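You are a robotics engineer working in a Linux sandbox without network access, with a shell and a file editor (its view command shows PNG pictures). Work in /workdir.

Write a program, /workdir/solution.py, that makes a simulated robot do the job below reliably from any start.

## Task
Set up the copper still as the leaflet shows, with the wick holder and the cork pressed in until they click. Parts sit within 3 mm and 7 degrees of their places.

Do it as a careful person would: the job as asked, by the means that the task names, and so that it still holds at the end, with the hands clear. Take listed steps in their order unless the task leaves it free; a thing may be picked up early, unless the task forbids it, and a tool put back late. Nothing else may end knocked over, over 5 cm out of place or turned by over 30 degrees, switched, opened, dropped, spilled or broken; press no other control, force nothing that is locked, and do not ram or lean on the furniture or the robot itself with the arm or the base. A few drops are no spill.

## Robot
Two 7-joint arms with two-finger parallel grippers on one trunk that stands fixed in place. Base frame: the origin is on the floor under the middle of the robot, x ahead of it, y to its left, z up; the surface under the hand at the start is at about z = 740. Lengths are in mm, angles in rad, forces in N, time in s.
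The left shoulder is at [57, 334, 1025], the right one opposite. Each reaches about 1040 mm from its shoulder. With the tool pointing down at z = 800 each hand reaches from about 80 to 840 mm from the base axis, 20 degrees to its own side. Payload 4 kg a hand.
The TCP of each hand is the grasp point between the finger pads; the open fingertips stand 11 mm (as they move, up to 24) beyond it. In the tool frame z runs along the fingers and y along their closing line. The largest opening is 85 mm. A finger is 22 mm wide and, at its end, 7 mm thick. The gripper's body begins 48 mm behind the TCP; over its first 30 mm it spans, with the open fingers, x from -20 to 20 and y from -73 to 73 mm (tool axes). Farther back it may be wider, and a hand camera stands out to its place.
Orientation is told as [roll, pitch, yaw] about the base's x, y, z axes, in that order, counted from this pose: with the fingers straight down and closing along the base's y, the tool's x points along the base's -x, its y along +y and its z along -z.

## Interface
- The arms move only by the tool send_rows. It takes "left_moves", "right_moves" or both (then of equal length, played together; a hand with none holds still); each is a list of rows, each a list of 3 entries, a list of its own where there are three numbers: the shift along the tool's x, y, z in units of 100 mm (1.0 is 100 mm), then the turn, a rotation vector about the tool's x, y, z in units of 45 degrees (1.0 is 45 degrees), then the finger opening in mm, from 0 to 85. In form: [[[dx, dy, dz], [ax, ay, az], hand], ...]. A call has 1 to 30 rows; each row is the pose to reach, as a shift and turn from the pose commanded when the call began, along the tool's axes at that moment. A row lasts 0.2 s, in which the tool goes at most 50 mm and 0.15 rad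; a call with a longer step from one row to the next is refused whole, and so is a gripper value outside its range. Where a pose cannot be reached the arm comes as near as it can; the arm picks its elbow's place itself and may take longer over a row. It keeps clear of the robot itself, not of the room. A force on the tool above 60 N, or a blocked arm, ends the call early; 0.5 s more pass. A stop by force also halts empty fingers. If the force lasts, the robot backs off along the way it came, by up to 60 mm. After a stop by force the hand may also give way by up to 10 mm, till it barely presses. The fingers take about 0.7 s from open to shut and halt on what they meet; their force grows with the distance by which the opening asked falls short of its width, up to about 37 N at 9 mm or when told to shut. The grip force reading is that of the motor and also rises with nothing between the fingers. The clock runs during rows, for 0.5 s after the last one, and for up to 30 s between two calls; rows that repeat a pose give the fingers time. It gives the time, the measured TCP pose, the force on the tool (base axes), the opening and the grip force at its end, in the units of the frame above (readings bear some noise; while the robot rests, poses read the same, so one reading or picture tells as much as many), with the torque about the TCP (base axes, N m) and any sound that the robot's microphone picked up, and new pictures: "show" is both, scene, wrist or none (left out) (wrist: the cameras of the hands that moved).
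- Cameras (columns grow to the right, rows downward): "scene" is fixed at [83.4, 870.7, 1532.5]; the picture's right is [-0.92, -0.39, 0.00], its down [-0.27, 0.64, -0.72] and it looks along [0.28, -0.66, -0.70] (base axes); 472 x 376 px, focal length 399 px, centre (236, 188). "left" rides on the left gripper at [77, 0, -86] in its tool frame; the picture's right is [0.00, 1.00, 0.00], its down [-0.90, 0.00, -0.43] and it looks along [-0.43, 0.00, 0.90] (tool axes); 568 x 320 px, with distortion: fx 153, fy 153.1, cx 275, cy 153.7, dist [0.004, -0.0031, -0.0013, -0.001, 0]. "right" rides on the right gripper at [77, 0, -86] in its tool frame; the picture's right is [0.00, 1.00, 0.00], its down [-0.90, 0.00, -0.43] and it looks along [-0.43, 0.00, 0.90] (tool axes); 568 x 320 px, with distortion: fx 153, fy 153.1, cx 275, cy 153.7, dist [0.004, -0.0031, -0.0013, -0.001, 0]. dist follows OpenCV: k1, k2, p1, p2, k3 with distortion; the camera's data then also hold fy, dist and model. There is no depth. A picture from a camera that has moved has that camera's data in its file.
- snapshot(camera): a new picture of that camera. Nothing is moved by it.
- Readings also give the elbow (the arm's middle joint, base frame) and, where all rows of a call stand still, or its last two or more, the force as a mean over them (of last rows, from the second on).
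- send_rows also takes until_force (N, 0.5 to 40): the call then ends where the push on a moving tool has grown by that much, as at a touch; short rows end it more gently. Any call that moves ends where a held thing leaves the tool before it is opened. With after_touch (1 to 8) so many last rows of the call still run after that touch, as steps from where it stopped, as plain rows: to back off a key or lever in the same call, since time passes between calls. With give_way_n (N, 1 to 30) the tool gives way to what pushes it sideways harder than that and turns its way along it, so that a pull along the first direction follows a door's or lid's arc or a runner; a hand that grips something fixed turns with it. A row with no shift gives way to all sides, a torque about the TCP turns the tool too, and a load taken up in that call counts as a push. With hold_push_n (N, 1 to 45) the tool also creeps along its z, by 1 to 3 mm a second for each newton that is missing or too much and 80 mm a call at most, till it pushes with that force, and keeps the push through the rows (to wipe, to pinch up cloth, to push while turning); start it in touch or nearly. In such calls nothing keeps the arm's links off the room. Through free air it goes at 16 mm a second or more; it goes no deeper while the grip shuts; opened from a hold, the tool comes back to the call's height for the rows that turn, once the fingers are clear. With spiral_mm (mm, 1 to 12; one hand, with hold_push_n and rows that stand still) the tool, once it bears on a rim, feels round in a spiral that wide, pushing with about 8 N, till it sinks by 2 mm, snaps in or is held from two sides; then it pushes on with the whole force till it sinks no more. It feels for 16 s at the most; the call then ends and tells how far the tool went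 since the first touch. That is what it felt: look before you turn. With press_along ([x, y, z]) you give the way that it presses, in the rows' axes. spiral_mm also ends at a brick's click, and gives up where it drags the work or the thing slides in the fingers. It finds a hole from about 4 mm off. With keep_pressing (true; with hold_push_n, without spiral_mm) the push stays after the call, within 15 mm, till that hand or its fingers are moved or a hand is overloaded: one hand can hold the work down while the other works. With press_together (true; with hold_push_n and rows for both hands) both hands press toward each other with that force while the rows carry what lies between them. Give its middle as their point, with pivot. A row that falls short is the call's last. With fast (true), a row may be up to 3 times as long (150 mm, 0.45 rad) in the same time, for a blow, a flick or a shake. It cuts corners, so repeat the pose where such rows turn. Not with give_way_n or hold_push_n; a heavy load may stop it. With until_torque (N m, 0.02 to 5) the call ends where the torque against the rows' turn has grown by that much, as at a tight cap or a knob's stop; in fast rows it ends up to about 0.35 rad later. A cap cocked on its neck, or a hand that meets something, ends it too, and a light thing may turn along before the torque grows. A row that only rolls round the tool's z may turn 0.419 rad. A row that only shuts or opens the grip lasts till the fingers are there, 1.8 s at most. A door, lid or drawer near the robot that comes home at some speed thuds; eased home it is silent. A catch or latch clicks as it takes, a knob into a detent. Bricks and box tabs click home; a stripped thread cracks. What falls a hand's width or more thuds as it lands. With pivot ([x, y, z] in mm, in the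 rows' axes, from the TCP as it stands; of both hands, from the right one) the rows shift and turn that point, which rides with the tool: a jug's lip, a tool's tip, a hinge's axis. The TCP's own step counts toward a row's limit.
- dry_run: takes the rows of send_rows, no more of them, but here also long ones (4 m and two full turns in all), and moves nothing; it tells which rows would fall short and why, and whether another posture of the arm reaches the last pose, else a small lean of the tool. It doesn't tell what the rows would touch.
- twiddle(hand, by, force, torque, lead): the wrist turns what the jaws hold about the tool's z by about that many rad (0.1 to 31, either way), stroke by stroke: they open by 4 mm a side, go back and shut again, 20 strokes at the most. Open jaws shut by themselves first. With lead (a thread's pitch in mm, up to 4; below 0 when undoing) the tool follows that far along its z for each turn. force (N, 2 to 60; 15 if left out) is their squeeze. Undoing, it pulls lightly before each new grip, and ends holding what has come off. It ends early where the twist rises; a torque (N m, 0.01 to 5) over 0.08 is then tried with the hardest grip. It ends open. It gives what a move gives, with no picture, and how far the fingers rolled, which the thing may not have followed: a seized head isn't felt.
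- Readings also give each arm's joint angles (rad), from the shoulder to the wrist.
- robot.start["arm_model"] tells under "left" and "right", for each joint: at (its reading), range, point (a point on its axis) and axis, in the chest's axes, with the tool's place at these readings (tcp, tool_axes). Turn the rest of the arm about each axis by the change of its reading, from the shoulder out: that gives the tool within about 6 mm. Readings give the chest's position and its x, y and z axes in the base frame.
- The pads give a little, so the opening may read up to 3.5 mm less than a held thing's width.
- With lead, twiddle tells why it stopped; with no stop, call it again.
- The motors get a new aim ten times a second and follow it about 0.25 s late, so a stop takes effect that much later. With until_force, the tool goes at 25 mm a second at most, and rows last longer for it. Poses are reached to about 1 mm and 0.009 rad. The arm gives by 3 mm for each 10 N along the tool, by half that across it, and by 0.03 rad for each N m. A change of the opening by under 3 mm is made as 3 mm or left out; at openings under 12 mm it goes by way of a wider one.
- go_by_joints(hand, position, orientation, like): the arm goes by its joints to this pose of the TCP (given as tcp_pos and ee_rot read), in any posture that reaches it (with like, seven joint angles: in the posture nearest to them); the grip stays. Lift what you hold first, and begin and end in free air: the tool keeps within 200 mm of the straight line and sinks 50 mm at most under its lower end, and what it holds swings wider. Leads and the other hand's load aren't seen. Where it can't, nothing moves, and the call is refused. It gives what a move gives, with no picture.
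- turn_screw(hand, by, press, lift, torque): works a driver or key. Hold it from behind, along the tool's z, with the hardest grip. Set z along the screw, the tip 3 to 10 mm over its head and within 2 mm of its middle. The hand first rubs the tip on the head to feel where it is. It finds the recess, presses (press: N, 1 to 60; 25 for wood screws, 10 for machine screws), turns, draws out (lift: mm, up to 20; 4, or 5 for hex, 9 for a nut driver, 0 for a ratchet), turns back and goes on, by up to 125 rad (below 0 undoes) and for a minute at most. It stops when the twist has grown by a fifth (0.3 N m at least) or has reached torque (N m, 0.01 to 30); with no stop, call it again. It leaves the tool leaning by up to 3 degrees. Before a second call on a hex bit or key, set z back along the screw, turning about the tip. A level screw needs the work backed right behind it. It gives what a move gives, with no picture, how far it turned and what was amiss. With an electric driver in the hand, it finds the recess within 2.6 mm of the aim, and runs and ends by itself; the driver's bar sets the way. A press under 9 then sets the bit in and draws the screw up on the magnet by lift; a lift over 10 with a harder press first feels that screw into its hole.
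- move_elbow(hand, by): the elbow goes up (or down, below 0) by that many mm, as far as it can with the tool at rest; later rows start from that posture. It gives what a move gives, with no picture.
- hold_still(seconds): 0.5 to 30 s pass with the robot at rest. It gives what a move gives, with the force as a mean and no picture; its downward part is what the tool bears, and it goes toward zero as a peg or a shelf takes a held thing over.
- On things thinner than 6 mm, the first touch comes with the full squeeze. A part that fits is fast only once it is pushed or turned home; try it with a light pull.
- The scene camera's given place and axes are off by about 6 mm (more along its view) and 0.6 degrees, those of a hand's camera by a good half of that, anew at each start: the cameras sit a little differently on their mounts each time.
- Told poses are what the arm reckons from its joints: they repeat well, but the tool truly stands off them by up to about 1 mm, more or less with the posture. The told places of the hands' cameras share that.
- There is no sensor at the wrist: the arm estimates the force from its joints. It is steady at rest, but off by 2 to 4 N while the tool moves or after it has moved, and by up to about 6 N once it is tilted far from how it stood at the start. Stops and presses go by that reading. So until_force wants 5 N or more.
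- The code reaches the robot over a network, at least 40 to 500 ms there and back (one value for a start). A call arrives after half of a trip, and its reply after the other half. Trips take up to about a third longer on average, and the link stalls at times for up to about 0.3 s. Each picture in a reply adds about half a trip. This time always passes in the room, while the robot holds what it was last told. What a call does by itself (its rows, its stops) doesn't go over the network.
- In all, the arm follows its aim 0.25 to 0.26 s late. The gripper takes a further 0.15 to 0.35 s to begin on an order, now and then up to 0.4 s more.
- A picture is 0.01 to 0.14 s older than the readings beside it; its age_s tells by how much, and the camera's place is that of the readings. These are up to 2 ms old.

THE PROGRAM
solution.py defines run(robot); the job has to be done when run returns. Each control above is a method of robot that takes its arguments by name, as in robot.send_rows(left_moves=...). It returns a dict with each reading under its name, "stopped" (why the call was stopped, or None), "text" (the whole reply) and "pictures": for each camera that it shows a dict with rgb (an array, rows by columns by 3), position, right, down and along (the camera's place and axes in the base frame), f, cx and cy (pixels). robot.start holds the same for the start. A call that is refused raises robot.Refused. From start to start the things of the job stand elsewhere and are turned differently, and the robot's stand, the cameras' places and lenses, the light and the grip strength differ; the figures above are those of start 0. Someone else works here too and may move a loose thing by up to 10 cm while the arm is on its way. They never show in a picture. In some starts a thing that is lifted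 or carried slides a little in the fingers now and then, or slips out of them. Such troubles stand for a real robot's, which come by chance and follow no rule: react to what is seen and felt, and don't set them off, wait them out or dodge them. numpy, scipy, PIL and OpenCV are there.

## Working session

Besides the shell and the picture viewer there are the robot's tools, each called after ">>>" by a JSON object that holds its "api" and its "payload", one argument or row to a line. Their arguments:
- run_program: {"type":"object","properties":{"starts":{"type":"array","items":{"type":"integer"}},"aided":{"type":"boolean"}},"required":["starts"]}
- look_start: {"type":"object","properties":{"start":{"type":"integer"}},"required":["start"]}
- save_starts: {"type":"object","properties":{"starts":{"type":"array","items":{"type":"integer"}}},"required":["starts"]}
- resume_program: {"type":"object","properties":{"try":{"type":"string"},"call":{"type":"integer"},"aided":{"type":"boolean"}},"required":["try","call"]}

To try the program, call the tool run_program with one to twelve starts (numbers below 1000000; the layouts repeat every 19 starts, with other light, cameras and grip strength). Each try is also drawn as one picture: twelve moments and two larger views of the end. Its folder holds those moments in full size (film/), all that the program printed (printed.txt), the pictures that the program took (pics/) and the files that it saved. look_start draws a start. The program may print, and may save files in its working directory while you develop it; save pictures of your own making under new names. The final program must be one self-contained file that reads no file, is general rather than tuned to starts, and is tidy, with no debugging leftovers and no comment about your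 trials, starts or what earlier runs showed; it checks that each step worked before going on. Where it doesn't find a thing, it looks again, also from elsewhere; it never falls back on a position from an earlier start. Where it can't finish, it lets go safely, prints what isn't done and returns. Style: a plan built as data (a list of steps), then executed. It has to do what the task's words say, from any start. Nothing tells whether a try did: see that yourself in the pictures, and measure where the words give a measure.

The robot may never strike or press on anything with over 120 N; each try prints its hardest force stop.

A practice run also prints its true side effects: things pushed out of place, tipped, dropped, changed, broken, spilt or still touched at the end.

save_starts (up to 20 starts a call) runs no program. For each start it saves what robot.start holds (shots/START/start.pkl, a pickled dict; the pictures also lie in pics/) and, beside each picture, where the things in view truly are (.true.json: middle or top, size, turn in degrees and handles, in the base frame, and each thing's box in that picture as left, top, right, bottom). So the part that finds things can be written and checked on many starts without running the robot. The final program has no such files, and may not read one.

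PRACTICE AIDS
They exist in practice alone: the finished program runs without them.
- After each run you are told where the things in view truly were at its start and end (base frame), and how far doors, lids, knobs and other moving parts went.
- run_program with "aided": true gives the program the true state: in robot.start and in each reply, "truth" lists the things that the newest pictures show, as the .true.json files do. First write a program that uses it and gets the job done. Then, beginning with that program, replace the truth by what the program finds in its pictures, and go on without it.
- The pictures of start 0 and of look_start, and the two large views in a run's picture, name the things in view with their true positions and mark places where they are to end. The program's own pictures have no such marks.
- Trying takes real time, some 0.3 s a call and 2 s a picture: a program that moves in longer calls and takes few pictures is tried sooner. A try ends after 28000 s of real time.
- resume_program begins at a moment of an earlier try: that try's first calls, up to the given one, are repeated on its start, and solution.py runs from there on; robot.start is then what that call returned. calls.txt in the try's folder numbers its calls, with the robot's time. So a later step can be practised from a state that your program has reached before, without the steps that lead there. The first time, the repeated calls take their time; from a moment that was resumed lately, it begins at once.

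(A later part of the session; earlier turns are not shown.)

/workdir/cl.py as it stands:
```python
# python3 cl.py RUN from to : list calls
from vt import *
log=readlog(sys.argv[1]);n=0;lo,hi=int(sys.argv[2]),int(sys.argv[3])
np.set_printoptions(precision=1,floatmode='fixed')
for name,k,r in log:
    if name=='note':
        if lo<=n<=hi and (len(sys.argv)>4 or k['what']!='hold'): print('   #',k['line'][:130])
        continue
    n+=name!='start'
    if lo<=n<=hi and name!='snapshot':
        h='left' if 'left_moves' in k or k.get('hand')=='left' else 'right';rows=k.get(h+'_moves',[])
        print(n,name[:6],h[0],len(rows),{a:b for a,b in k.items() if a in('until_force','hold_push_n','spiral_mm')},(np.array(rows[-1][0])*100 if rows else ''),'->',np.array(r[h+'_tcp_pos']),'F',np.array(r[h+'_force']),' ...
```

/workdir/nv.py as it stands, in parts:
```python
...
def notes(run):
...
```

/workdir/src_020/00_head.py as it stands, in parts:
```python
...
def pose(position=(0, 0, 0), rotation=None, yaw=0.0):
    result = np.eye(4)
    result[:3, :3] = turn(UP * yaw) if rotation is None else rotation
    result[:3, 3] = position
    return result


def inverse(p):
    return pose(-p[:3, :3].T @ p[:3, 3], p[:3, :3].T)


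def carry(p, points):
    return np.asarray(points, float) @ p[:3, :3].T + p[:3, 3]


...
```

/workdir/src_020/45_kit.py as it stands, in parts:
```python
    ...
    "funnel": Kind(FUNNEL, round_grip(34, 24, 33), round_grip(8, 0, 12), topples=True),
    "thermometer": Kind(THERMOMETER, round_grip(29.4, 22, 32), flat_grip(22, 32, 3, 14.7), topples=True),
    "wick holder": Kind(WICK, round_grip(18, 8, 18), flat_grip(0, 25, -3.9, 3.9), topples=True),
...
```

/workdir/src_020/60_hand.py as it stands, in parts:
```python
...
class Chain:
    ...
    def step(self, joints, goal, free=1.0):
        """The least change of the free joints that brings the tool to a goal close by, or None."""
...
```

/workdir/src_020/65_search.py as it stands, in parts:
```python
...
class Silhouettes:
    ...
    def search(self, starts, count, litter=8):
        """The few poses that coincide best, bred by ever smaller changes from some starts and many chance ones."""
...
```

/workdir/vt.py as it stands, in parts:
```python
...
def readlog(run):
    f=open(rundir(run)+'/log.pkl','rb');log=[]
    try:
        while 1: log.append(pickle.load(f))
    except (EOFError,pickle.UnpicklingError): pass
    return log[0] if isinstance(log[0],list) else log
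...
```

```bash
cd /workdir; export OMP_NUM_THREADS=1; cat nv.py | head -30; cat t54.py | head -20; python3 - <<'EOF'
from nv import *
log=readlog('018_start301')
for name,k,r in log[::-1]:
    if name!='note' and r.get('truth'):
        for t in r['truth']: print(t)
        break
EOF
sed -n 1,87p src/20_models.py
```

```text
# python3 nv.py RUN regex [size] [from] [to] [raw]: sheet of the pictures that notes refer to
from vt import *
import re
def shape_of(n): return {'board':BOARD,'leaflet':LEAFLET,'leg rack':LEG_RACK,'pipe rack':PIPE_RACK}.get(n) or KINDS[n].shape
def notes(run):
    log=readlog(run);pics=[];out=[];n=0
    for name,k,r in log:
        if name=='note':
            out.append((n,k,pics[-3:]))
        else:
            n+=name!='start'
            for a,p in r.get('pictures',{}).items():
                if a!='scene': pics.append((a,p,r))
    return out,log
def mkshot(x,k):
    a,p,r=x;s=Shot(p,toolpose(r,a),r[a+'_finger_gap'],Mount(k['state']['fix'][a]));s.arm=a;return s
if __name__=='__main__':
    ims=[];a=sys.argv;size=float(a[3]) if len(a)>3 else 0;lo,hi=(int(a[4]),int(a[5])) if len(a)>5 else (0,9999)
    for run in a[1].split(','):
      N,log=notes(run)
      for n,k,pics in N:
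        if lo<=n<=hi and re.search(a[2],k['line']) and 'show' in k:
            for x in pics[-k.get('shots',1):]:
                s=mkshot(x,k);items=[(shape_of(m),p) for m,p in k['show']];sh,p=items[0]
                sz=size or np.clip(3.2*sh.reach*153/np.linalg.norm(s.eye-carry(p,sh.middle)),50,330)
                im=overlay(s,[] if len(a)>6 else items,carry(p,sh.middle),sz,300)
                cv2.putText(im,run[-2:]+' '+k['line'][:26],(2,12),0,.45,(255,255,255));ims.append(im)
    print(len(ims));sheet(ims[:24],min(6,len(ims)))
from vt import *
for run in sys.argv[1:]:
 for d in sorted(glob.glob(f'runs/{run}_*')):
  log=readlog(d[5:]);n=0;step='';last=None;pick=None
  for name,k,r in log:
    if name=='note':
        if k['what']=='STEP': step=k['line'].split(' ',2)[2]
        if k['what']=='gripped' or k['line'].split()[1:3]==['hold','gripped']: pick=last
        continue
    n+=name!='start'
    if 'left the tool' in (r.get('stopped') or '') or 'thud' in str(r.get('heard')):
        h='left' if 'left_moves' in k or k.get('hand')=='left' else 'right'
        print(d[5:],n,step,name,(r['stopped'] or '')[8:70],r.get('heard'),'from pick',np.round(np.subtract(r[h+'_tcp_pos'],pick[h+'_tcp_pos'])) if pick else '','z',round(r[h+'_tcp_pos'][2]),'dt',round(r['t']-pick['t'],1) if pick else '')
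    if name!='snapshot': last=r
{'name': 'still board', 'centre': [580.0, 88.0, 756.0], 'size': [270.0, 140.0, 32.0], 'yaw': -92.0, 'tilt': 0, 'foot_top_z': [740.0, 772.0]}
{'name': 'spirit lamp', 'centre': [582.0, 149.0, 771.0], 'size': [44.0, 44.0, 27.0], 'yaw': -40.0, 'tilt': 0, 'foot_top_z': [758.0, 785.0]}
{'name': 'iron leg', 'centre': [635.0, 148.0, 792.0], 'size': [15.0, 15.0, 64.0], 'yaw': -57.0, 'tilt': 0, 'foot_top_z': [760.0, 824.0]}
{'name': 'iron leg', 'centre': [558.0, 196.0, 792.0], 'size': [15.0, 15.0, 64.0], 'yaw': -57.0, 'tilt': 0, 'foot_top_z': [760.0, 824.0]}
{'name': 'iron leg', 'centre': [555.0, 106.0, 792.0], 'size': [15.0, 15.0, 64.0], 'yaw': -97.0, 'tilt': 0, 'foot_top_z': [760.0, 824.0]}
{'name': 'trivet ring', 'centre': [591.0, 149.0, 818.0], 'size': [109.0, 106.0, 12.0], 'yaw': -93.0, 'tilt': 0, 'foot_top_z': [812.0, 824.0], 'handles': [[634.0, 147.0, 818.0]]}
{'name': 'copper boiler', 'centre': [583.0, 149.0, 850.0], 'size': [98.0, 98.0, 69.0], 'yaw': -117.0, 'tilt': 0, 'foot_top_z': [816.0, 885.0], 'handles': [[583.0, 149.0, 877.0]]}
{'name': 'sieve plate', 'centre': [583.0, 149.0, 879.0], 'size': [52.0, 52.0, 17.0], 'yaw': 176.0, 'tilt': 0, 'foot_top_z': [871.0, 888.0]}
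{'name': 'copper column', 'centre': [583.0, 149.0, 903.0], 'size': [58.0, 58.0, 56.0], 'yaw': 7.0, 'tilt': 0, 'foot_top_z': [875.0, 931.0]}
{'name': 'lavender basket', 'centre': [584.0, 148.0, 916.0], 'size': [48.0, 48.0, 46.0], 'yaw': -120.0, 'tilt': 0, 'foot_top_z': [893.0, 939.0]}
{'name': 'onion dome', 'centre': [584.0, 149.0, 951.0], 'size': [70.0, 70.0, 60.0], 'yaw': 103.0, 'tilt': 0, 'foot_top_z': [921.0, 981.0], 'handles': [[584.0, 149.0, 974.0]]}
{'name': 'blue flask', 'centre': [578.0, 16.0, 783.0], 'size': [34.0, 34.0, 50.0], 'yaw': 113.0, 'tilt': 0, 'foot_top_z': [758.0, 808.0]}
{'name': 'small funnel', 'centre': [577.0, 16.0, 812.0], 'size': [34.0, 34.0, 33.0], 'yaw': 172.0, 'tilt': 0, 'foot_top_z': [796.0, 829.0]}
{'name': 'cooler tripod', 'centre': [574.0, 9.0, 804.0], 'size': [75.0, 70.0, 92.0], 'yaw': 148.0, 'tilt': 0, 'foot_top_z': [758.0, 850.0], 'handles': [[577.0, 15.0, 844.0]]}
{'name': 'cooler can', 'centre': [577.0, 15.0, 889.0], 'size': [59.0, 59.0, 94.0], 'yaw': 93.0, 'tilt': 0, 'foot_top_z': [842.0, 936.0]}
{'name': 'cooling coil', 'centre': [577.0, 15.0, 895.0], 'size': [46.0, 46.0, 126.0], 'yaw': -27.0, 'tilt': 0, 'foot_top_z': [832.0, 958.0]}


# ---------------------------------------------------------------- the kit, as measured

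def turned(*rows):
    return Shape(Lathe(list(rows)))


def thirds(radius, x=0.0, z=0.0):
    return [np.array([x + radius * np.cos(a), radius * np.sin(a), z]) for a in np.radians([90, 210, 330])]


def collar(outer, inner, low, high, material, origin=(0, 0, 0), chamfer=0.0):
    bore = [(inner + chamfer, high, material), (inner, high - chamfer, HOLE)] if chamfer else [(inner, high, material)]
    return Lathe([(outer, low, material), (outer, high, material), *bore, (inner, low, HOLE)], origin)


def drilled(x, radius, z):
    return Lathe([(radius + 1, z + 0.1, WOOD), (radius, z + 0.1, HOLE), (0, z + 0.1, HOLE)], (x, 0, 0))


def joined(*placed):
    """One shape out of pairs of a shape and where its origin lies."""
    return Shape(*[replace(lathe, origin=np.add(lathe.origin, at)) for shape, at in placed for lathe in shape.lathes],
                 *[Block(np.add(block.low, at), np.add(block.high, at), block.material)
                   for shape, at in placed for block in shape.blocks])


BOILER_X, COOLER_X = -62.0, 72.0
BOARD = Shape(
    Block((-134.2, -69.35, 0), (134.2, 69.35, 17.7), WOOD),
    collar(25.7, 23.4, 18, 21.5, BRASS, (BOILER_X, 0, 0)),
    collar(20.8, 18.4, 18, 21.5, BRASS, (COOLER_X, 0, 0)),
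    *[collar(9, 5, 18, 32, BRASS, at, 1.5) for at in thirds(52, BOILER_X)],
    *[collar(8.2, 4.6, 18, 26, BRASS, at, 1.5) for at in thirds(38, COOLER_X)])
LEG_RACK = Shape(Block((-66.5, -17, 0), (253.5, 17, 26), WOOD),
                 *[drilled(x, r, 26) for x, r in ((93, 6.6), (140, 6.6), (187, 2.6), (234, 4.8))])
PIPE_RACK = Shape(Block((-89.3, -26, 0), (155, 26, 30.5), WOOD), drilled(127, 4.5, 30.5),
                  Lathe([(10, 30.5, WOOD), (10, 54, WOOD)], (-67, 0, 0), exact=False))
LEAFLET = Shape(Block((0, -210, -220), (302, 210, 0), STEEL))
LEAFLET_FOOT = Shape(Block((0, -210, -1), (110, 210, 0), STEEL))
LEAFLET_REST = pose((0, 0, 10), turn([0, -1.04, 0]))

LAMP = turned((0, 0, BRASS), (22, 0, BRASS), (22, 13, BRASS), (20.5, 16, BRASS), (10.2, 19, BRASS),
              (10.2, 27, BRASS), (7, 27, HOLE), (7, 18, HOLE), (0, 18, HOLE))
FLASK = turned((0, 0, BLUE), (17, 0, BLUE), (17, 32, BLUE), (15, 36, BLUE), (9, 42, BLUE), (9, 50, BLUE),
               (5.4, 50, HOLE), (5.4, 30, HOLE), (0, 30, HOLE))
WICK = turned((0, 0, BRASS), (5.3, 0, BRASS), (6.3, 1, BRASS), (6.3, 8, BRASS), (9, 8, BRASS), (9, 18, BRASS),
              (3.9, 18, STEEL), (3.9, 25, STEEL), (0, 25, STEEL))
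FUNNEL = turned((0, 0, STEEL), (4, 0, STEEL), (4, 12, STEEL), (8, 12, STEEL), (17, 24, STEEL), (17, 33, STEEL),
                (15, 33, STEEL), (15, 26, STEEL), (9, 17, STEEL), (0, 13, STEEL))
LEG = turned((0, 0, IRON), (4.5, 0, IRON), (4.5, 12, IRON), (7.4, 12, IRON), (7.4, 52, IRON), (4.5, 52, IRON),
             (4.5, 62.8, IRON), (3.3, 64, IRON), (0, 64, IRON))
TRIVET = Shape(collar(44.7, 40, 0, 11.7, IRON), *[collar(9.5, 5.4, 0, 11.7, IRON, at) for at in thirds(52)])
TRIPOD = Shape(
    Lathe([(20.2, 81, IRON), (28.2, 81, IRON), (28.2, 92, IRON), (20.2, 92, IRON), (20.2, 81, IRON)]),
    *[rod(a, b, 3.8, IRON) for foot, knee, hip in zip(thirds(38), thirds(38, z=20), thirds(27, z=83))
      for a, b in ((foot, knee), (knee, hip))])
BOILER = turned((0, 0, COPPER), (38, 0, COPPER), (38, 7, COPPER), (43.5, 7, COPPER), (46.6, 15, COPPER),
                (48.5, 23, COPPER), (49, 31, COPPER), (45.2, 39, COPPER), (39.3, 46, COPPER), (29, 53, BRASS),
                (29, 69, BRASS), (27, 69, BRASS), (26.8, 55.2, BRASS), (22.9, 55.2, COPPER), (0, 55, COPPER))
CAN = turned((0, 0, COPPER), (20, 0, COPPER), (20, 8, COPPER), (29.3, 8, COPPER), (29.3, 86, BRASS),
             (29.3, 94, BRASS), (26.9, 94, COPPER), (26.9, 10, COPPER), (0, 10, COPPER))
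SIEVE = turned((0, 0, STEEL), (25.3, 0, STEEL), (25.3, 4, STEEL), (6, 4, STEEL), (6, 17, STEEL), (0, 17, STEEL))
COIL = Shape(
    Lathe([(0, 0, BRASS), (3.5, 0, BRASS), (3.5, 22.5, BRASS), (10.5, 22.5, BRASS), (10.5, 25.5, BRASS), (0, 25.5, BRASS)]),
    Lathe([(0, 29, COPPER), (20.5, 32, COPPER), (20.5, 89, COPPER), (8, 92, COPPER)], exact=False),
    Lathe([(8.9, 92, BRASS), (8.9, 126, BRASS), (6, 126, HOLE), (6, 116, HOLE), (0, 116, HOLE)]))
COLUMN = turned((19.6, 0, BRASS), (25.5, 0, BRASS), (25.5, 10, BRASS), (29, 10, COPPER), (29, 56, COPPER),
                (27, 56, COPPER), (27, 18, COPPER), (19.6, 18, HOLE), (19.6, 0, HOLE))
LID = turned((9.4, 0, BRASS), (25.5, 0, BRASS), (25.5, 6, BRASS), (29.5, 6, BRASS), (29.5, 8.5, BRASS),
             (13.8, 8.5, BRASS), (13.8, 19.5, BRASS), (9.4, 19.5, HOLE), (9.4, 0, HOLE))
BASKET = turned((0, 0, STEEL), (23.5, 0, HOLE), (22.8, 25, PURPLE), (5.8, 25, HOLE), (5.8, 46, STEEL), (0, 46, STEEL))
DOME = turned((0, 40, COPPER), (23.2, 12, COPPER), (23.2, 0, BRASS), (25.5, 0, BRASS), (25.5, 10, BRASS), (29, 10, COPPER), (33.1, 18, COPPER),
              (35, 24, COPPER), (32.3, 30, COPPER), (28, 36, COPPER), (10.4, 46.9, BRASS), (10.4, 60, BRASS),
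              (6.6, 60, HOLE), (6.6, 48, HOLE), (0, 48, HOLE))
PIPE_RUN = [(-58, 0, 41.5), (-7.3, 0, 48.8), (57.5, 0, 43.4), (67, 0, 35.2), (67, 0, 18)]
PIPE_HEAD = Shape(
    Lathe([(0, 22, BRASS), (5.5, 22, BRASS), (5.5, 32, BRASS), (10.2, 32, BRASS), (10.2, 58, BRASS),
           (6.3, 58, HOLE), (6.3, 49, HOLE), (0, 49, HOLE)], (-67, 0, 0)))
PIPE = Shape(
    *PIPE_HEAD.lathes,
    *[rod(a, b, 5, COPPER) for a, b in zip(PIPE_RUN, PIPE_RUN[1:])],
    Lathe([(0, 0, BRASS), (4.2, 0, BRASS), (4.2, 9, BRASS), (8.5, 9, BRASS), (8.5, 18, BRASS), (0, 18, BRASS)], (67, 0, 0)))
CORK = turned((0, 0, WOOD), (5.2, 0, WOOD), (6.2, 1, WOOD), (6.2, 9, WOOD), (9.4, 9, WOOD), (9.4, 22, WOOD),
              (3.8, 22, WOOD), (2.5, 20.5, HOLE), (0, 20.5, HOLE))
THERMOMETER = turned((0, 0, STEEL), (2, 0, STEEL), (2, 22, STEEL), (14.7, 22, STEEL), (14.7, 32, WHITE), (0, 32, WHITE))
```

```bash
cd /workdir; export OMP_NUM_THREADS=1; cat > t94.py <<'EOF'
# aided runs: offsets (board frame) of the stack after each step
from vt import *
NM={'copper boiler':-62,'copper column':-62,'onion dome':-62,'cooler can':72,'cooling coil':72,'swan neck pipe':None,'trivet ring':None,'bored cork':-62,'thermometer':-62}
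for run in sys.argv[1:]:
 for d in sorted(glob.glob(f'runs/{run}_*')):
  log=readlog(d[5:]);step='';T={};out=[]
  def flush():
    if 'still board' not in T or step not in('boiler','can','sieve','coil','column','lid','basket','dome','pipe','cork','thermometer'): return
    b=T['still board'];B=inverse(pose(b['centre'],yaw=np.radians(b['yaw'])));s=''
    for n in('copper boiler','copper column','onion dome','cooler can'):
        if n in T and T[n]['centre'][2]>830:
            o=carry(B,T[n]['centre'])[:2]-(NM[n],0);s+=f" {n.split()[1][0]}({o[0]:.0f},{o[1]:.0f})"
    out.append(step[:4]+s)
  for name,k,r in log:
    if name=='note':
        if k['what']=='STEP': flush();step=k['line'].split(' ',2)[2]
        continue
    for t in r.get('truth') or []: T[t['name']]=t
  flush()
  if out: print(d[5:],'|'.join(o for i,o in enumerate(out) if i==0 or o.split(' ',1)[-1]!=out[i-1].split(' ',1)[-1]).replace('-0','0'))
EOF
python3 t94.py 018 019; for k in 384 385 398; do sed -n '/STEP trivet/,$p' runs/020_start$k/notes.txt | grep -E "STEP|parent|insert|inspect|push|wiggle|spiral" | cut -d' ' -f2- | cut -c1-100 | tr '\n' '|' | sed 's/STEP/\n/g; s/  */ /g; s/inspect [0-9.]* moved \[[^]]*\]//g; s/left \([-0-9.]*\) \[[^|]*/left \1/g'; echo; done
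```

```text
018_start300 boil b(-1,1)|can b(-1,1) c(-1,1)|colu b(-1,1) c(-1,2) c(-1,1)|dome b(-1,1) c(-1,2) d(0,2) c(-1,1)
018_start301 boil b(1,0)|can b(1,0) c(1,1)|coil b(1,0) c(1,0)|colu b(1,1) c(1,1) c(1,0)|dome b(1,1) c(1,1) d(2,1) c(1,0)|cork b(1,1) c(1,1) d(1,2) c(1,0)
018_start303 boil b(0,0)|can b(0,0) c(1,0)|siev b(2,0) c(1,0)|colu b(1,1) c(1,1) c(1,0)|dome b(1,1) c(1,1) d(0,1) c(1,0)
018_start304 boil b(-1,0)|can b(-1,0) c(1,0)|coil b(-1,0) c(0,0)|colu b(-1,0) c(-1,-1) c(0,0)|lid b(-1,-1) c(-1,-1) c(0,0)|dome b(-1,-1) c(-1,-1) d(-1,-1) c(0,0)
019_start308 boil b(-2,0)|can b(-2,0) c(-1,-1)|colu b(-2,0) c(-2,0) c(-1,-1)|dome b(-2,0) c(-2,0) d(-2,0) c(-1,-1)|pipe b(-2,0) c(-2,-1) d(-3,-1) c(0,0)
019_start310 boil b(-1,1)|can b(-1,1) c(1,2)|siev b(0,1) c(1,2)
019_start311 boil b(0,2)|can b(0,2) c(1,1)|coil b(0,2) c(-1,0)|colu b(0,2) c(1,1) c(-1,0)|dome b(0,2) c(1,1) d(1,2) c(-1,0)
019_start312 boil b(-1,0)|can b(-1,0) c(0,0)|coil b(-1,0) c(-1,-1)|colu b(-1,0) c(-1,0) c(-1,-1)|dome b(-1,0) c(-1,0) d(-1,0) c(-1,-1)
019_start313 boil b(0,0)|can b(0,0) c(1,-1)|colu b(0,0) c(0,1) c(1,-1)|dome b(0,0) c(0,1) d(0,1) c(1,-1)
019_start314 boil b(0,0)|can b(0,0) c(1,0)|coil b(0,0) c(-1,-1)|colu b(0,0) c(1,0) c(-1,-1)|dome b(0,0) c(1,0) d(1,0) c(-1,-1)
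019_start315 boil b(0,0)|can b(0,0) c(1,0)|coil b(0,0) c(0,1)|colu b(0,0) c(0,1) c(0,1)|dome b(0,0) c(0,1) d(1,1) c(0,1)|pipe b(1,-1)

 trivet|insert err [ 0.0 -0.3] left -0.1| off [-0.0 0.4 0.2] tilt 0.2|
 tripod|insert err [-0.3 -0.6] left -0.2| off [ 1.6 0.8 -0.0] tilt 1.1|
 boiler|parent trivet [0.2 0.1]|insert err [ 0.5 -0.9] left 0.2| off [-0.3 0.7 0.3] tilt 1.1|
 can|parent tripod [ 0.2 -0.1]|insert err [-0.2 -0.0] left 0.1| off [-1.4 -1.1 -1.0] tilt 1.5|
 sieve|parent boiler [-0.2 0.1]|insert err [-0.2 0.3] left -0.2| off [-0.6 1.8 -2.3] tilt 2.7|
 coil|insert err [0.2 0.4] left -0.9|parent can [-0.1 -0.0]|insert err [-0.3 -0.1] left -0.0| off [-0.3 -0.2 -0.3] tilt 0.0|
 column|parent boiler [0.0 0.8]|insert err [ 0.4 -0.0] left -0.1| off [-0.4 0.6 0.1] tilt 0.5|
 lid|parent coil [ 2.9 -1.6]|insert err [-0.5 0.4] left -0.1| off [ 1.8 -0.8 -0.1] tilt 0.1|
 basket|parent column [-0.6 2.1]|insert err [ 0.3 -0.2] left -0.1| off [0.2 1.8 0.8] tilt 1.6|
 dome|parent column [-0.7 0.6]|insert err [0.3 0.4] left 0.1| off [ 0.3 -0.3 -0.5] tilt 1.3|
 pipe|parent dome [-0.7 1.3]|parent coil [2.3 0.8]|insert err [ 1.1 -0.2] left 0.0| off [ 1.1 0.8 -0.1] tilt 0.9|
 cork|parent pipe [0.4 1.4]|insert err [ 0.1 -0.4] left 1.2| off [ 1.0 2.3 -0.3] tilt 0.9|
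 thermometer|parent cork [0.2 3.3]|insert err [ 0.4 -0.1] left 0.1| off [ 0.4 3.6 -1.9] tilt 1.6|

 trivet|insert err [0.6 0.0] left 0.4| off [ 0.5 -0.8 -0.1] tilt 0.4|
 tripod|insert err [0.8 0.2] left -0.0| off [ 1.5 -0.9 -0.3] tilt 1.3|
 boiler|parent trivet [ 0.5 -0.9]|insert err [0.7 0.2] left 0.2| off [ 0.8 -0.7 0.6] tilt 0.8|
 can|parent tripod [-0.4 -0.4]|insert err [0.1 0.2] left 0.3| off [-2.3 -0.8 -0.9] tilt 1.9|
 sieve|parent boiler [ 0.7 -1.8]|insert err [0.3 0.3] left 0.6| off [ 1.5 -2.1 -1.1] tilt 1.8|
 coil|parent can [ 0.4 -0.2]|insert err [-0.3 0.9] left -0.2| off [-0.3 -2.0 -0.3] tilt 1.1|
 column|parent boiler [ 1.1 -1.2]|insert err [0.6 0.4] left 0.1| off [ 2.4 -2.3 0.8] tilt 0.7|
 lid|parent coil [ 0.5 -2.0]|insert err [-0.9 0.4] left 0.3| off [ 0.3 -0.6 -0.9] tilt 0.2|
 basket|parent column [ 1.0 -2.7]|insert err [-0.0 -0.3] left 0.2| off [ 0.9 -2.1 -1.3] tilt 1.1|
 dome|parent column [ 2.3 -2.3]|insert err [ 0.3 -0.1] left 0.3| off [ 0.1 -1.6 -2.3] tilt 1.5|
 pipe|parent dome [ 1.2 -1.5]|parent coil [0.5 0.1]|insert err [-0.1 -0.0] left -0.5| off [ 1.3 -0.9 0.3] tilt 1.4|
 cork|parent pipe [ 2.1 -2.1]|insert err [ 0.2 -0.1] left 1.5| off [ 2.2 -2.3 -0.3] tilt 0.5|
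 thermometer|parent cork [ 2.3 -2.7]|insert err [0.2 0.2] left 0.1| off [ 2.1 -2.5 -1.6] tilt 0.6|

 trivet|insert err [-0.0 0.2] left 0.2| off [ 1.6 -0.2 1.9] tilt 3.3| off [ 1.7 -0.0 1.5] tilt 4.4| off [ 0.3 0.4 -0.3] tilt 1.8| off [ 1.2 0.9 -0.6] tilt 1.6| off [ 0.5 0.4 -0.1] tilt 1.5| off [ 1.5 0.9 -0.5] tilt 1.8|
 tripod|insert err [ 0.1 -0.4] left 0.0| off [-0.9 0.9 -0.8] tilt 0.9|
 boiler|parent trivet [1.0 1.3]|insert err [ 0.3 -0.4] left 0.0| off [1.3 0.9 0.2] tilt 0.8|
 can|parent tripod [ 0.4 -0.2]|insert err [ 0.0 -0.6] left -0.1| off [ 1.0 0.1 -0.5] tilt 0.3|
 sieve|parent boiler [1.8 0.7]|insert err [0.0 0.0] left 0.1| off [ 2.2 -0.2 -1.4] tilt 0.4|
 coil|parent can [ 0.8 -1.0]|insert err [-0.2 0.4] left -0.5| off [ 0.1 -0.3 -1.8] tilt 0.9|
 column|parent boiler [1.9 0.3]|insert err [0.3 0.1] left 0.1| off [2.8 0.8 0.1] tilt 0.3|
 lid|parent coil [1.5 0.3]|insert err [-0.0 -0.5] left 0.0| off [ 1.4 -0.5 -0.3] tilt 0.2|
 basket|parent column [2.6 0.7]|insert err [ 0.3 -0.4] left 0.0| off [ 3.6 -0.5 -0.2] tilt 0.9|
 dome|parent column [2.6 0.4]|insert err [0.4 0.1] left 0.0| off [ 2.1 0.7 -0.7] tilt 0.7|
 pipe|parent dome [2.9 0.6]|parent coil [2.0 0.8]|insert err [-0.5 -0.3] left -0.2| off [ 1.9 0.6 -0.1] tilt 0.6|
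 cork|parent pipe [3.8 0.2]|insert err [ 0.1 -0.6] left 1.3| off [ 3.5 -0.2 -1.1] tilt 0.4|
 thermometer|parent cork [3.7 0.3]|insert err [-0.1 0.3] left -0.1| off [ 2.9 -0.5 -2.8] tilt 1.8|
```

```bash
cd /workdir; for k in 387 388; do sed -n '/STEP cork/,$p' runs/020_start$k/notes.txt | cut -c1-140; done;  sed -n '/STEP trivet/,/STEP tripod/p' runs/020_start398/notes.txt | cut -c1-140; grep -h -c -E " (push|wiggle|spiral) " runs/020_*/notes.txt | tr '\n' ' '; for d in runs/020_*; do awk '/STEP/{n=$3 $4} / (push|wiggle|spiral|press) /{if(n!="wickholder")printf "%s:%s ",n,$2}' $d/notes.txt; done
```

```text
702 STEP cork
707 sight board 0.82 [ 0.5 -1.3  0.1] 0.1
707 sight pipe 0.69 [ 0.1 -1.1  0.0] 0.0
707 parent pipe [1.4 0.1]
711 sight cork 0.82 [ 0.1 -2.0  0.0] 0.0
711 plan  left [1.5 0.0 0.4] tilts [0.0 0.0] w 18.8 33.8 33.8
713 hover 0.75 [ 0.5 -0.3  0.0]
715 grip [ 0.0 -0.3  0.3] [-0.0 -0.2  0.1] gap 0.1 [ 1.4 -0.8  0.1]
715 gripped
717 hold  gap 0.1
719 hold  gap 0.1
719 aside -0.2
721 insert err [-0.0 -0.2] left 1.2 [ 0.7  1.5 -0.1] [-26.0  19.0   8.0] True
722 bear 2.0 [-0.0 -0.2 -0.1] [0.8 1.8 2.4] 
723 bear 4.0 [-0.1  0.0 -0.1] [1.2 0.2 5.7] 
724 bear 6.0 [-0.2  0.0 -0.2] [0.7 0.4 8.7] 
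725 bear 8.0 [-0.1  0.3 -0.7] [ 0.2  0.8 11.0] 
726 bear 10.0 [-0.1  0.1 -1.1] [ 0.8  0.9 12.2] 
727 bear 12.0 [-0.2  0.0 -3.0] [ 0.2  0.9 13.2] 
728 bear 14.0 [-0.3  0.2 -4.5] [ 2.4 -0.2 14.4] 
729 bear 16.0 [-0.3  0.2 -4.5] [ 1.0  1.3 18.0] 
730 bear 18.0 [-0.4  0.2 -4.6] [ 1.3  0.2 20.7] 
731 bear 20.0 [-0.4  0.3 -4.8] [ 1.8  0.4 22.1] snap
732 eased [ 0.1 -0.2 -4.8] [-0.3 -0.2  3.8]
738 sight board 0.84 [-0.3 -0.1 -0.1] -0.0
738 inspect 0.63 moved [ 0.2  0.1 -0.2] off [ 1.7  0.2 -0.2] tilt 0.3
738 STEP thermometer
740 sight board 0.81 [0.3 0.1 0.0] 0.1
740 sight cork 0.64 [-0.2 -0.1  0.0] 0.0
740 parent cork [1.5 0.2]
744 sight thermometer 0.69 [ 0.4 -2.2  0.0] 0.0
744 plan  left [1.4 0.0 0.4] tilts [14.0 14.0] w 29.4 44.4 44.4
746 hover 0.75 [-0.5 -0.2 -0.1]
748 grip [-0.1 -0.3  0.3] [-0.0 -0.2  0.3] gap 0.2 [ 1.9  0.6 -0.2]
748 gripped
750 hold  gap 0.2
752 hold  gap 0.2
752 aside -0.4
754 insert err [0.3 0.5] left 0.1 [2.4 3.1 2.2] [-62.0  35.0  11.0] True
760 sight board 0.85 [-0.5  0.1  0.1] 0.0
760 inspect 0.76 moved [ 0.8 -0.2 -2.2] off [ 2.8  0.1 -2.2] tilt 1.9
764 END fitted 20 cpu 174 t 1629.3
691 STEP cork
696 sight board 0.85 [1.0 0.1 0.2] 0.3
696 sight pipe 0.78 [-0.1 -0.3  0.0] 0.0
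696 parent pipe [ 1.1 -0.3]
700 sight cork 0.82 [1.3 1.1 0.0] 0.0
700 plan  left [1.8 0.5 0.9] tilts [0.0 0.0] w 18.8 33.8 33.8
702 hover 0.77 [0.2 0.1 0.0]
704 grip [ 0.0 -0.5  0.4] [-0.1 -0.4  0.2] gap -0.4 [0.6 0.4 0.1]
704 gripped
706 hold  gap -0.4
709 hold  gap -0.4
709 aside 0.4
711 insert err [ 0.4 -0.3] left -0.4 [0.8 0.4 4.5] [-8.0 22.0 -6.0] False
712 bear 2.0 [ 0.5 -0.3  4.5] [0.2 0.7 7.2] 
713 bear 4.0 [ 0.2 -0.3  4.5] [ 3.6 -0.1  8.2] 
714 bear 6.0 [-0.0 -0.2  4.4] [ 3.6 -0.1 10.4] 
715 bear 8.0 [-0.2 -0.4  3.3] [ 1.7  0.1 12.1] snap
716 bear 10.0 [-0.0 -0.5  2.4] [ 1.5 -0.9 14.0] 
717 bear 12.0 [ 0.2 -0.6  1.0] [ 0.4 -0.7 13.9] 
718 bear 14.0 [ 0.1 -0.6  0.9] [ 0.0 -0.5 16.4] 
719 eased [ 0.4 -0.6  1.0] [ 0.1 -1.4  6.0]
725 sight board 0.84 [ 0.2  0.1 -0.1] 0.0
725 inspect 0.71 moved [-0.7  0.8 -0.6] off [ 0.3  0.4 -0.6] tilt 0.4
725 STEP thermometer
731 leaning 0.64 0.66
731 examine thermometer 0.64 [467.5 223.5 754.7] moved [0.5 1.1 0.0] tilt [90.0 90.0  0.0]
733 sight board 0.84 [-0.1 -0.5  0.1] -0.0
733 sight cork 0.72 [0.2 0.3 0.0] 0.0
733 parent cork [0.6 0.8]
737 sight thermometer 0.71 [ 0.2 -0.3  0.0] 0.6
737 plan  left [1.6 0.6 1.7] tilts [21.0 72.0] w 29.4 44.4 44.4
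739 hover 0.79 [-1.0  0.4  0.4]
741 grip [0.4 0.5 0.4] [0.3 0.4 0.1] gap 0.2 [ 0.3  0.9 -3.9]
741 gripped
743 hold  gap 0.2
746 hold  gap 0.2
746 aside -0.2
748 insert err [ 0.2 -0.3] left 0.0 [ 2.2  1.3 -3.9] [-50.0 -20.0   5.0] True
754 sight board 0.84 [-0.3  0.3  0.0] 0.0
754 inspect 0.78 moved [ 0.3 -0.2 -1.3] off [ 0.9  1.1 -1.3] tilt 1.7
757 END fitted 20 cpu 185 t 1465.0
342 STEP trivet
344 sight board 0.75 [ 0.6  0.0 -0.1] 0.0
348 sight trivet 0.54 [ 0.6 -0.1  0.0] 0.1
348 plan  left [1.7 0.3 0.0] tilts [0.0 0.0] w 6.2 21.2 21.2
350 hover 0.56 [-0.2  0.1  0.0]
352 grip [0.4 0.0 0.5] [ 0.5 -0.1  0.7] gap -0.5 [0.8 0.2 0.2]
352 gripped
354 hold  gap -0.5
356 hold  gap -0.5
356 aside -0.6
358 insert err [-0.0  0.2] left 0.2 [1.0 0.9 0.9] [-24.0  19.0   5.0] True
364 sight board 0.73 [-0.1  0.2 -0.3] 0.0
364 inspect 0.48 moved [ 1.3 -0.2  1.6] off [ 1.6 -0.2  1.9] tilt 3.3
364 inspect 0.49 moved [ 1.4 -0.2  0.9] off [ 1.7 -0.0  1.5] tilt 4.4
366 inspect 0.38 moved [ 0.3  0.2 -0.5] off [ 0.3  0.4 -0.3] tilt 1.8
366 inspect 0.42 moved [ 1.3  0.7 -0.7] off [ 1.2  0.9 -0.6] tilt 1.6
369 inspect 0.39 moved [ 0.4  0.3 -0.3] off [ 0.5  0.4 -0.1] tilt 1.5
369 inspect 0.44 moved [ 1.8  0.7 -0.6] off [ 1.5  0.9 -0.5] tilt 1.8
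369 STEP tripod
5 2 2 4 2 2 3 2 2 2 lamp:push lamp:wiggle lamp:spiral trivet:push trivet:wiggle boiler:push 
```

```bash
cd /workdir; export OMP_NUM_THREADS=1; cat > t95.py <<'EOF'
import glob,sys,re,collections
D=collections.defaultdict(list)
for run in sys.argv[1:]:
  for d in sorted(glob.glob(f'runs/{run}_*')):
    step='';cur=[]
    for l in list(open(d+'/notes.txt'))+['0 STEP x']:
        w=l.split()
        if len(w)<2: continue
        if w[1]=='STEP':
            if cur: D[step.split()[-1] if 'leg' in step else step].append((max(cur[:2]),len(cur),d[-3:]))
            step=' '.join(w[2:]);cur=[]
        if w[1]=='inspect': cur.append(float(w[2]))
for k,v in D.items():
    v.sort();print(k,len(v),'med',v[len(v)//2][0],'low',[f'{a}x{n}@{r}' for a,n,r in v[:4]])
EOF
python3 t95.py 017 018 019 020; python3 nv.py 020_start398 'inspect' 0 364 369
```

```text
lamp 34 med 0.7 low ['0.63x1@380', '0.64x1@310', '0.65x1@303', '0.65x1@311']
flask 33 med 0.68 low ['0.6x1@300', '0.61x1@311', '0.61x1@385', '0.63x1@312']
wick holder 33 med 0.63 low ['0.44x7@303', '0.53x1@310', '0.53x1@382', '0.54x1@203']
funnel 32 med 0.84 low ['0.54x6@309', '0.64x1@203', '0.65x1@380', '0.66x1@202']
leg 93 med 0.65 low ['0.52x1@311', '0.54x1@386', '0.56x1@300', '0.56x1@311']
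trivet 29 med 0.62 low ['0.34x6@203', '0.49x6@398', '0.53x1@312', '0.55x1@310']
tripod 28 med 0.67 low ['0.6x1@300', '0.61x1@308', '0.62x1@206', '0.62x1@310']
boiler 28 med 0.69 low ['0.58x1@310', '0.62x1@200', '0.62x1@312', '0.62x1@385']
can 28 med 0.62 low ['0.54x1@380', '0.55x1@310', '0.56x1@207', '0.57x1@300']
sieve 28 med 0.68 low ['0.57x1@303', '0.63x1@380', '0.63x1@385', '0.65x1@201']
coil 25 med 0.66 low ['0.55x1@314', '0.56x2@311', '0.57x1@313', '0.6x1@300']
column 25 med 0.66 low ['0.57x1@385', '0.58x1@314', '0.59x1@303', '0.6x1@382']
lid 25 med 0.7 low ['0.63x1@303', '0.64x1@382', '0.65x1@387', '0.67x1@206']
basket 25 med 0.62 low ['0.53x1@312', '0.53x1@385', '0.54x1@300', '0.56x1@311']
dome 25 med 0.72 low ['0.63x1@314', '0.65x1@380', '0.65x1@385', '0.66x1@202']
pipe 18 med 0.6 low ['0.38x6@308', '0.53x1@303', '0.54x1@387', '0.55x1@383']
cork 17 med 0.7 low ['0.63x1@387', '0.64x2@202', '0.65x1@206', '0.65x1@382']
thermometer 16 med 0.77 low ['0.7x1@202', '0.72x1@303', '0.72x1@381', '0.75x1@204']
16
```

View /workdir/v/a.png

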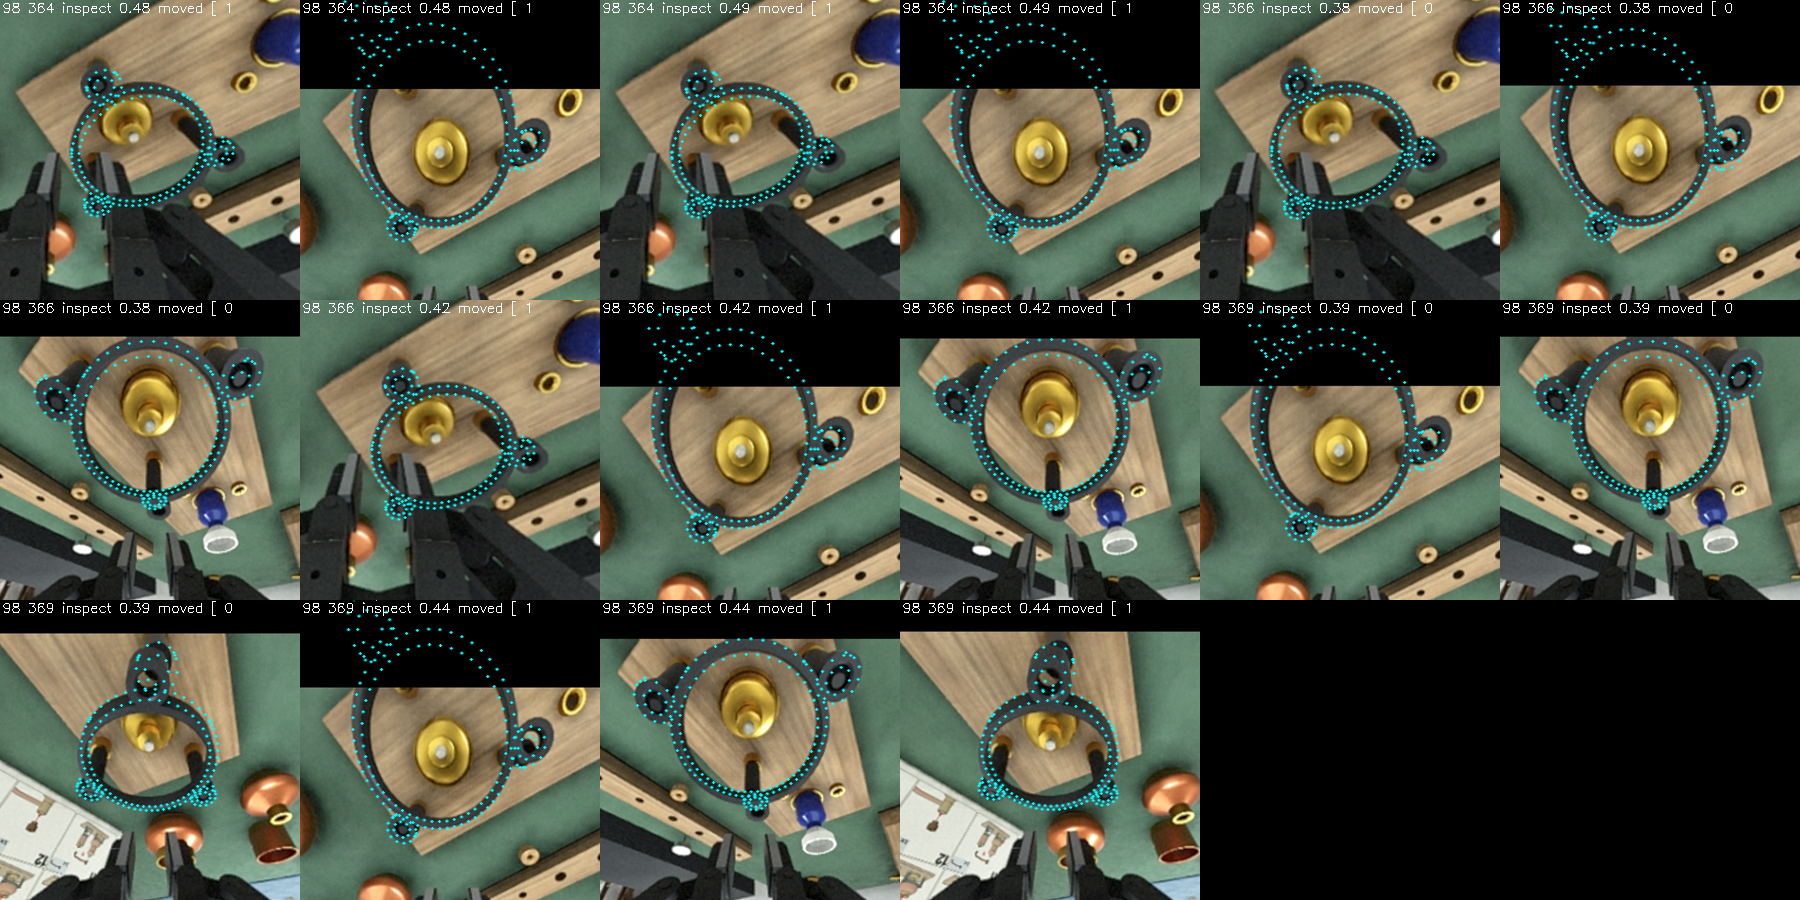

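```bash
cd /workdir; export OMP_NUM_THREADS=1; sed -n '/STEP tripod/,/STEP can/p' runs/020_start398/notes.txt | cut -c1-140; python3 cl.py 020_start398 355 362 x | cut -c1-200; python3 nv.py 020_start398 'hold|sight trivet|inspect' 0 352 360 raw; cp v/a.png v/b.png; python3 nv.py 020_start398 'sight trivet|inspect|hold' 0 392 425 raw; python3 -c "
import cv2,numpy as np
a=cv2.imread('v/a.png');b=cv2.imread('v/b.png');w=max(a.shape[1],b.shape[1]);p=lambda x:np.pad(x,((0,0),(0,w-x.shape[1]),(0,0)));cv2.imwrite('v/a.png',np.vstack([p(b),p(a)]))"
```

```text
369 STEP tripod
371 sight board 0.78 [-0.6 -0.3 -0.3] -0.1
375 sight tripod 0.71 [-1.1 -0.6  0.0] 0.3
375 plan  left [1.3 0.1 0.1] tilts [14.0 14.0] w 56.4 71.4 71.4
377 hover 0.76 [-0.0  0.1 -0.0]
379 grip [ 0.5  0.2 -0.3] [ 0.6 -0.3 -0.4] gap -1.3 [-0.6  0.9  0.5]
379 gripped
381 hold  gap -1.3
383 hold  gap -1.3
383 aside 0.9
385 insert err [ 0.1 -0.4] left 0.0 [ 0.4 -0.4 -0.2] [16.0 -6.0 15.0] True
391 sight board 0.81 [-0.0 -0.0 -0.5] -0.0
391 inspect 0.69 moved [-0.4  0.3 -0.9] off [-0.9  0.9 -0.8] tilt 0.9
391 STEP boiler
393 sight board 0.75 [ 0.7  0.2 -0.4] 0.2
393 sight trivet 0.55 [-0.7  0.6  0.0] 0.0
393 parent trivet [1.0 1.3]
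397 sight boiler 0.71 [0.5 0.0 0.0] 0.0
397 plan  left [1.1 0.0 0.0] tilts [0.0 0.0] w 58 73 73
399 hover 0.79 [-0.4  0.3  0.0]
401 grip [ 0.2 -0.1  0.4] [ 0.1 -0.2 -0.2] gap 0.5 [ 0.4 -0.3  0.6]
401 gripped
403 hold  gap 0.5
405 hold  gap 0.5
405 aside 1.0
407 insert err [ 0.3 -0.4] left 0.0 [ 0.4  0.3 -1.9] [ 6.0  0.0 13.0] True
413 sight board 0.82 [-0.9  0.7 -0.0] -0.7
413 inspect 0.69 moved [ 0.7 -0.6  0.2] off [1.3 0.9 0.2] tilt 0.8
413 STEP can
355 send_r l 15 {} [154.2 364.1 -77.3] -> [547.3  44.1 874.5] F [ 0.6 -0.8 -1.1] g 5.7 t 680.8  []
   # 356 hold  gap -0.5
   # 356 aside -0.6
357 send_r l 5 {'until_force': 9} [ 0.0  0.6 21.0] -> [548.3  44.0 853.4] F [-0.1 -0.6 -2.2] g 5.7 t 682.9  []
358 send_r l 16 {'until_force': 6} [ 0.0  0.0 20.0] -> [547.3  44.1 839.3] F [1.0 0.9 0.9] g 6.5 t 686.6 stopped in row 15 (left hand): the force on t []
   # 358 insert err [-0.0  0.2] left 0.2 [1.0 0.9 0.9] [-24.0  19.0   5.0] True
359 send_r l 1 {} [0.0 0.0 0.0] -> [547.2  44.0 839.1] F [ 0.6  1.0 -0.3] g 20.8 t 687.8  []
360 send_r l 2 {} [ -0.0   0.0 -25.0] -> [548.0  43.7 864.1] F [-1.0 -0.8 -0.3] g 20.8 t 689.0  []
361 go_by_ l 0 {}  -> [547.9  43.7 863.6] F [-0.8 -0.8 -0.1] g 20.8 t 689.9  []
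2
5
```

View /workdir/v/a.png

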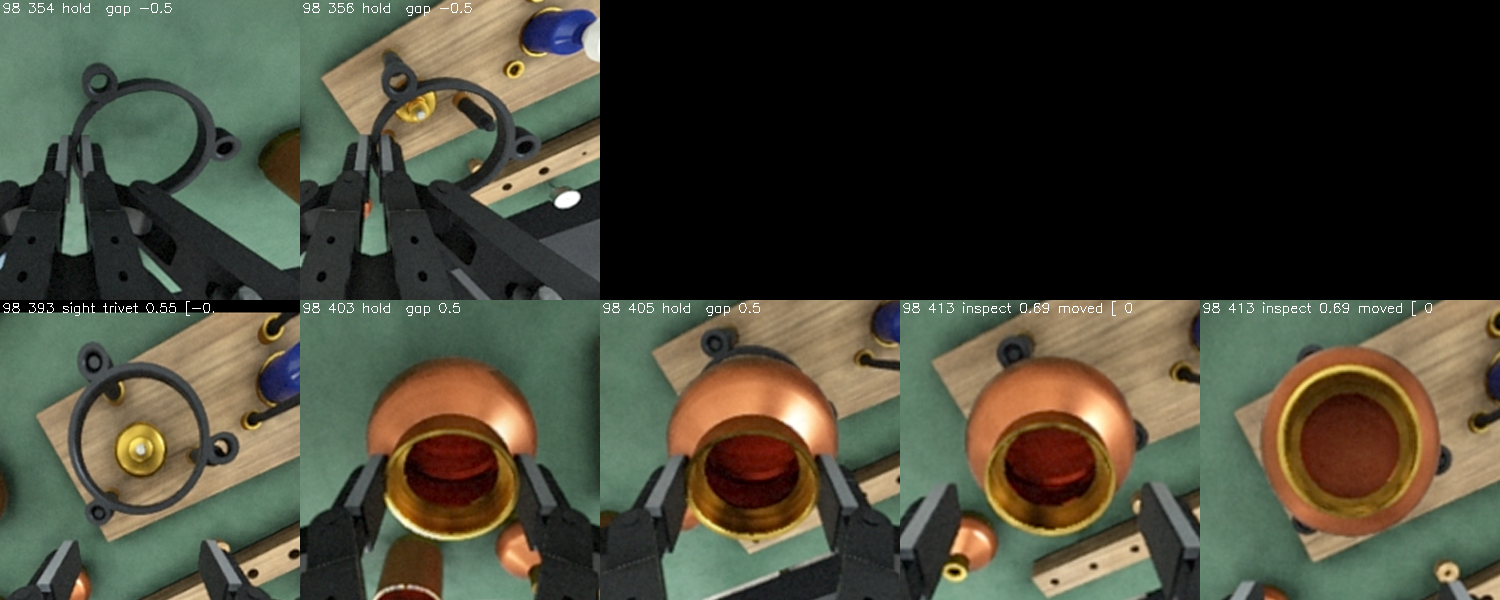

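```bash
cd /workdir; export OMP_NUM_THREADS=1; cat > t96.py <<'EOF'
# gap change during insertion
from vt import *
import collections,re
D=collections.defaultdict(list)
for run in sys.argv[1:]:
 for d in sorted(glob.glob(f'runs/{run}_*')):
  log=readlog(d[5:]);step='';last=None;g0=None;final=False
  for name,k,r in log:
    if name=='note':
        w=k['what']
        if w=='STEP': step=k['line'].split(' ',2)[2]
        if w=='plan': h='left' if ' left ' in k['line'] else 'right';final='relay' not in k['line']
        if w=='aside': g0=last[h+'_finger_gap']
        if w=='insert' and final: D[step.split()[-1]].append((round(last[h+'_finger_gap']-g0,1),d[-3:],re.search(r'left (\S+)',k['line'])[1]))
        continue
    if name!='snapshot': last=r
for k,v in D.items():
    v.sort();print(k,len(v),'med',v[len(v)//2][0],'low',v[0][0],'high',[f'{a}@{r}/{l}' for a,r,l in v[-5:] if a>0.15])
EOF
python3 t96.py 016 017 018 019 020
```

```text
lamp 42 med 0.0 low 0.0 high []
flask 41 med 0.0 low 0.0 high []
holder 44 med 0.0 low 0.0 high []
funnel 44 med 0.0 low -0.3 high []
leg 115 med 0.0 low 0.0 high []
trivet 40 med 0.0 low -0.5 high ['0.4@383/4.9', '0.5@108/-1.5', '0.5@203/8.5', '0.7@110/-0.6', '0.8@398/0.2']
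tripod 33 med 0.0 low 0.0 high []
boiler 34 med 0.0 low -0.4 high []
can 34 med 0.0 low 0.0 high []
sieve 36 med 0.0 low 0.0 high []
coil 43 med 0.0 low -0.3 high ['0.4@105/-4.3']
column 30 med 0.0 low 0.0 high []
lid 30 med 0.0 low 0.0 high []
basket 32 med 0.0 low 0.0 high []
dome 30 med 0.0 low 0.0 high []
pipe 22 med 0.0 low -0.5 high ['0.3@100/-0.4']
cork 21 med 0.0 low 0.0 high []
thermometer 20 med 0.0 low 0.0 high []
```

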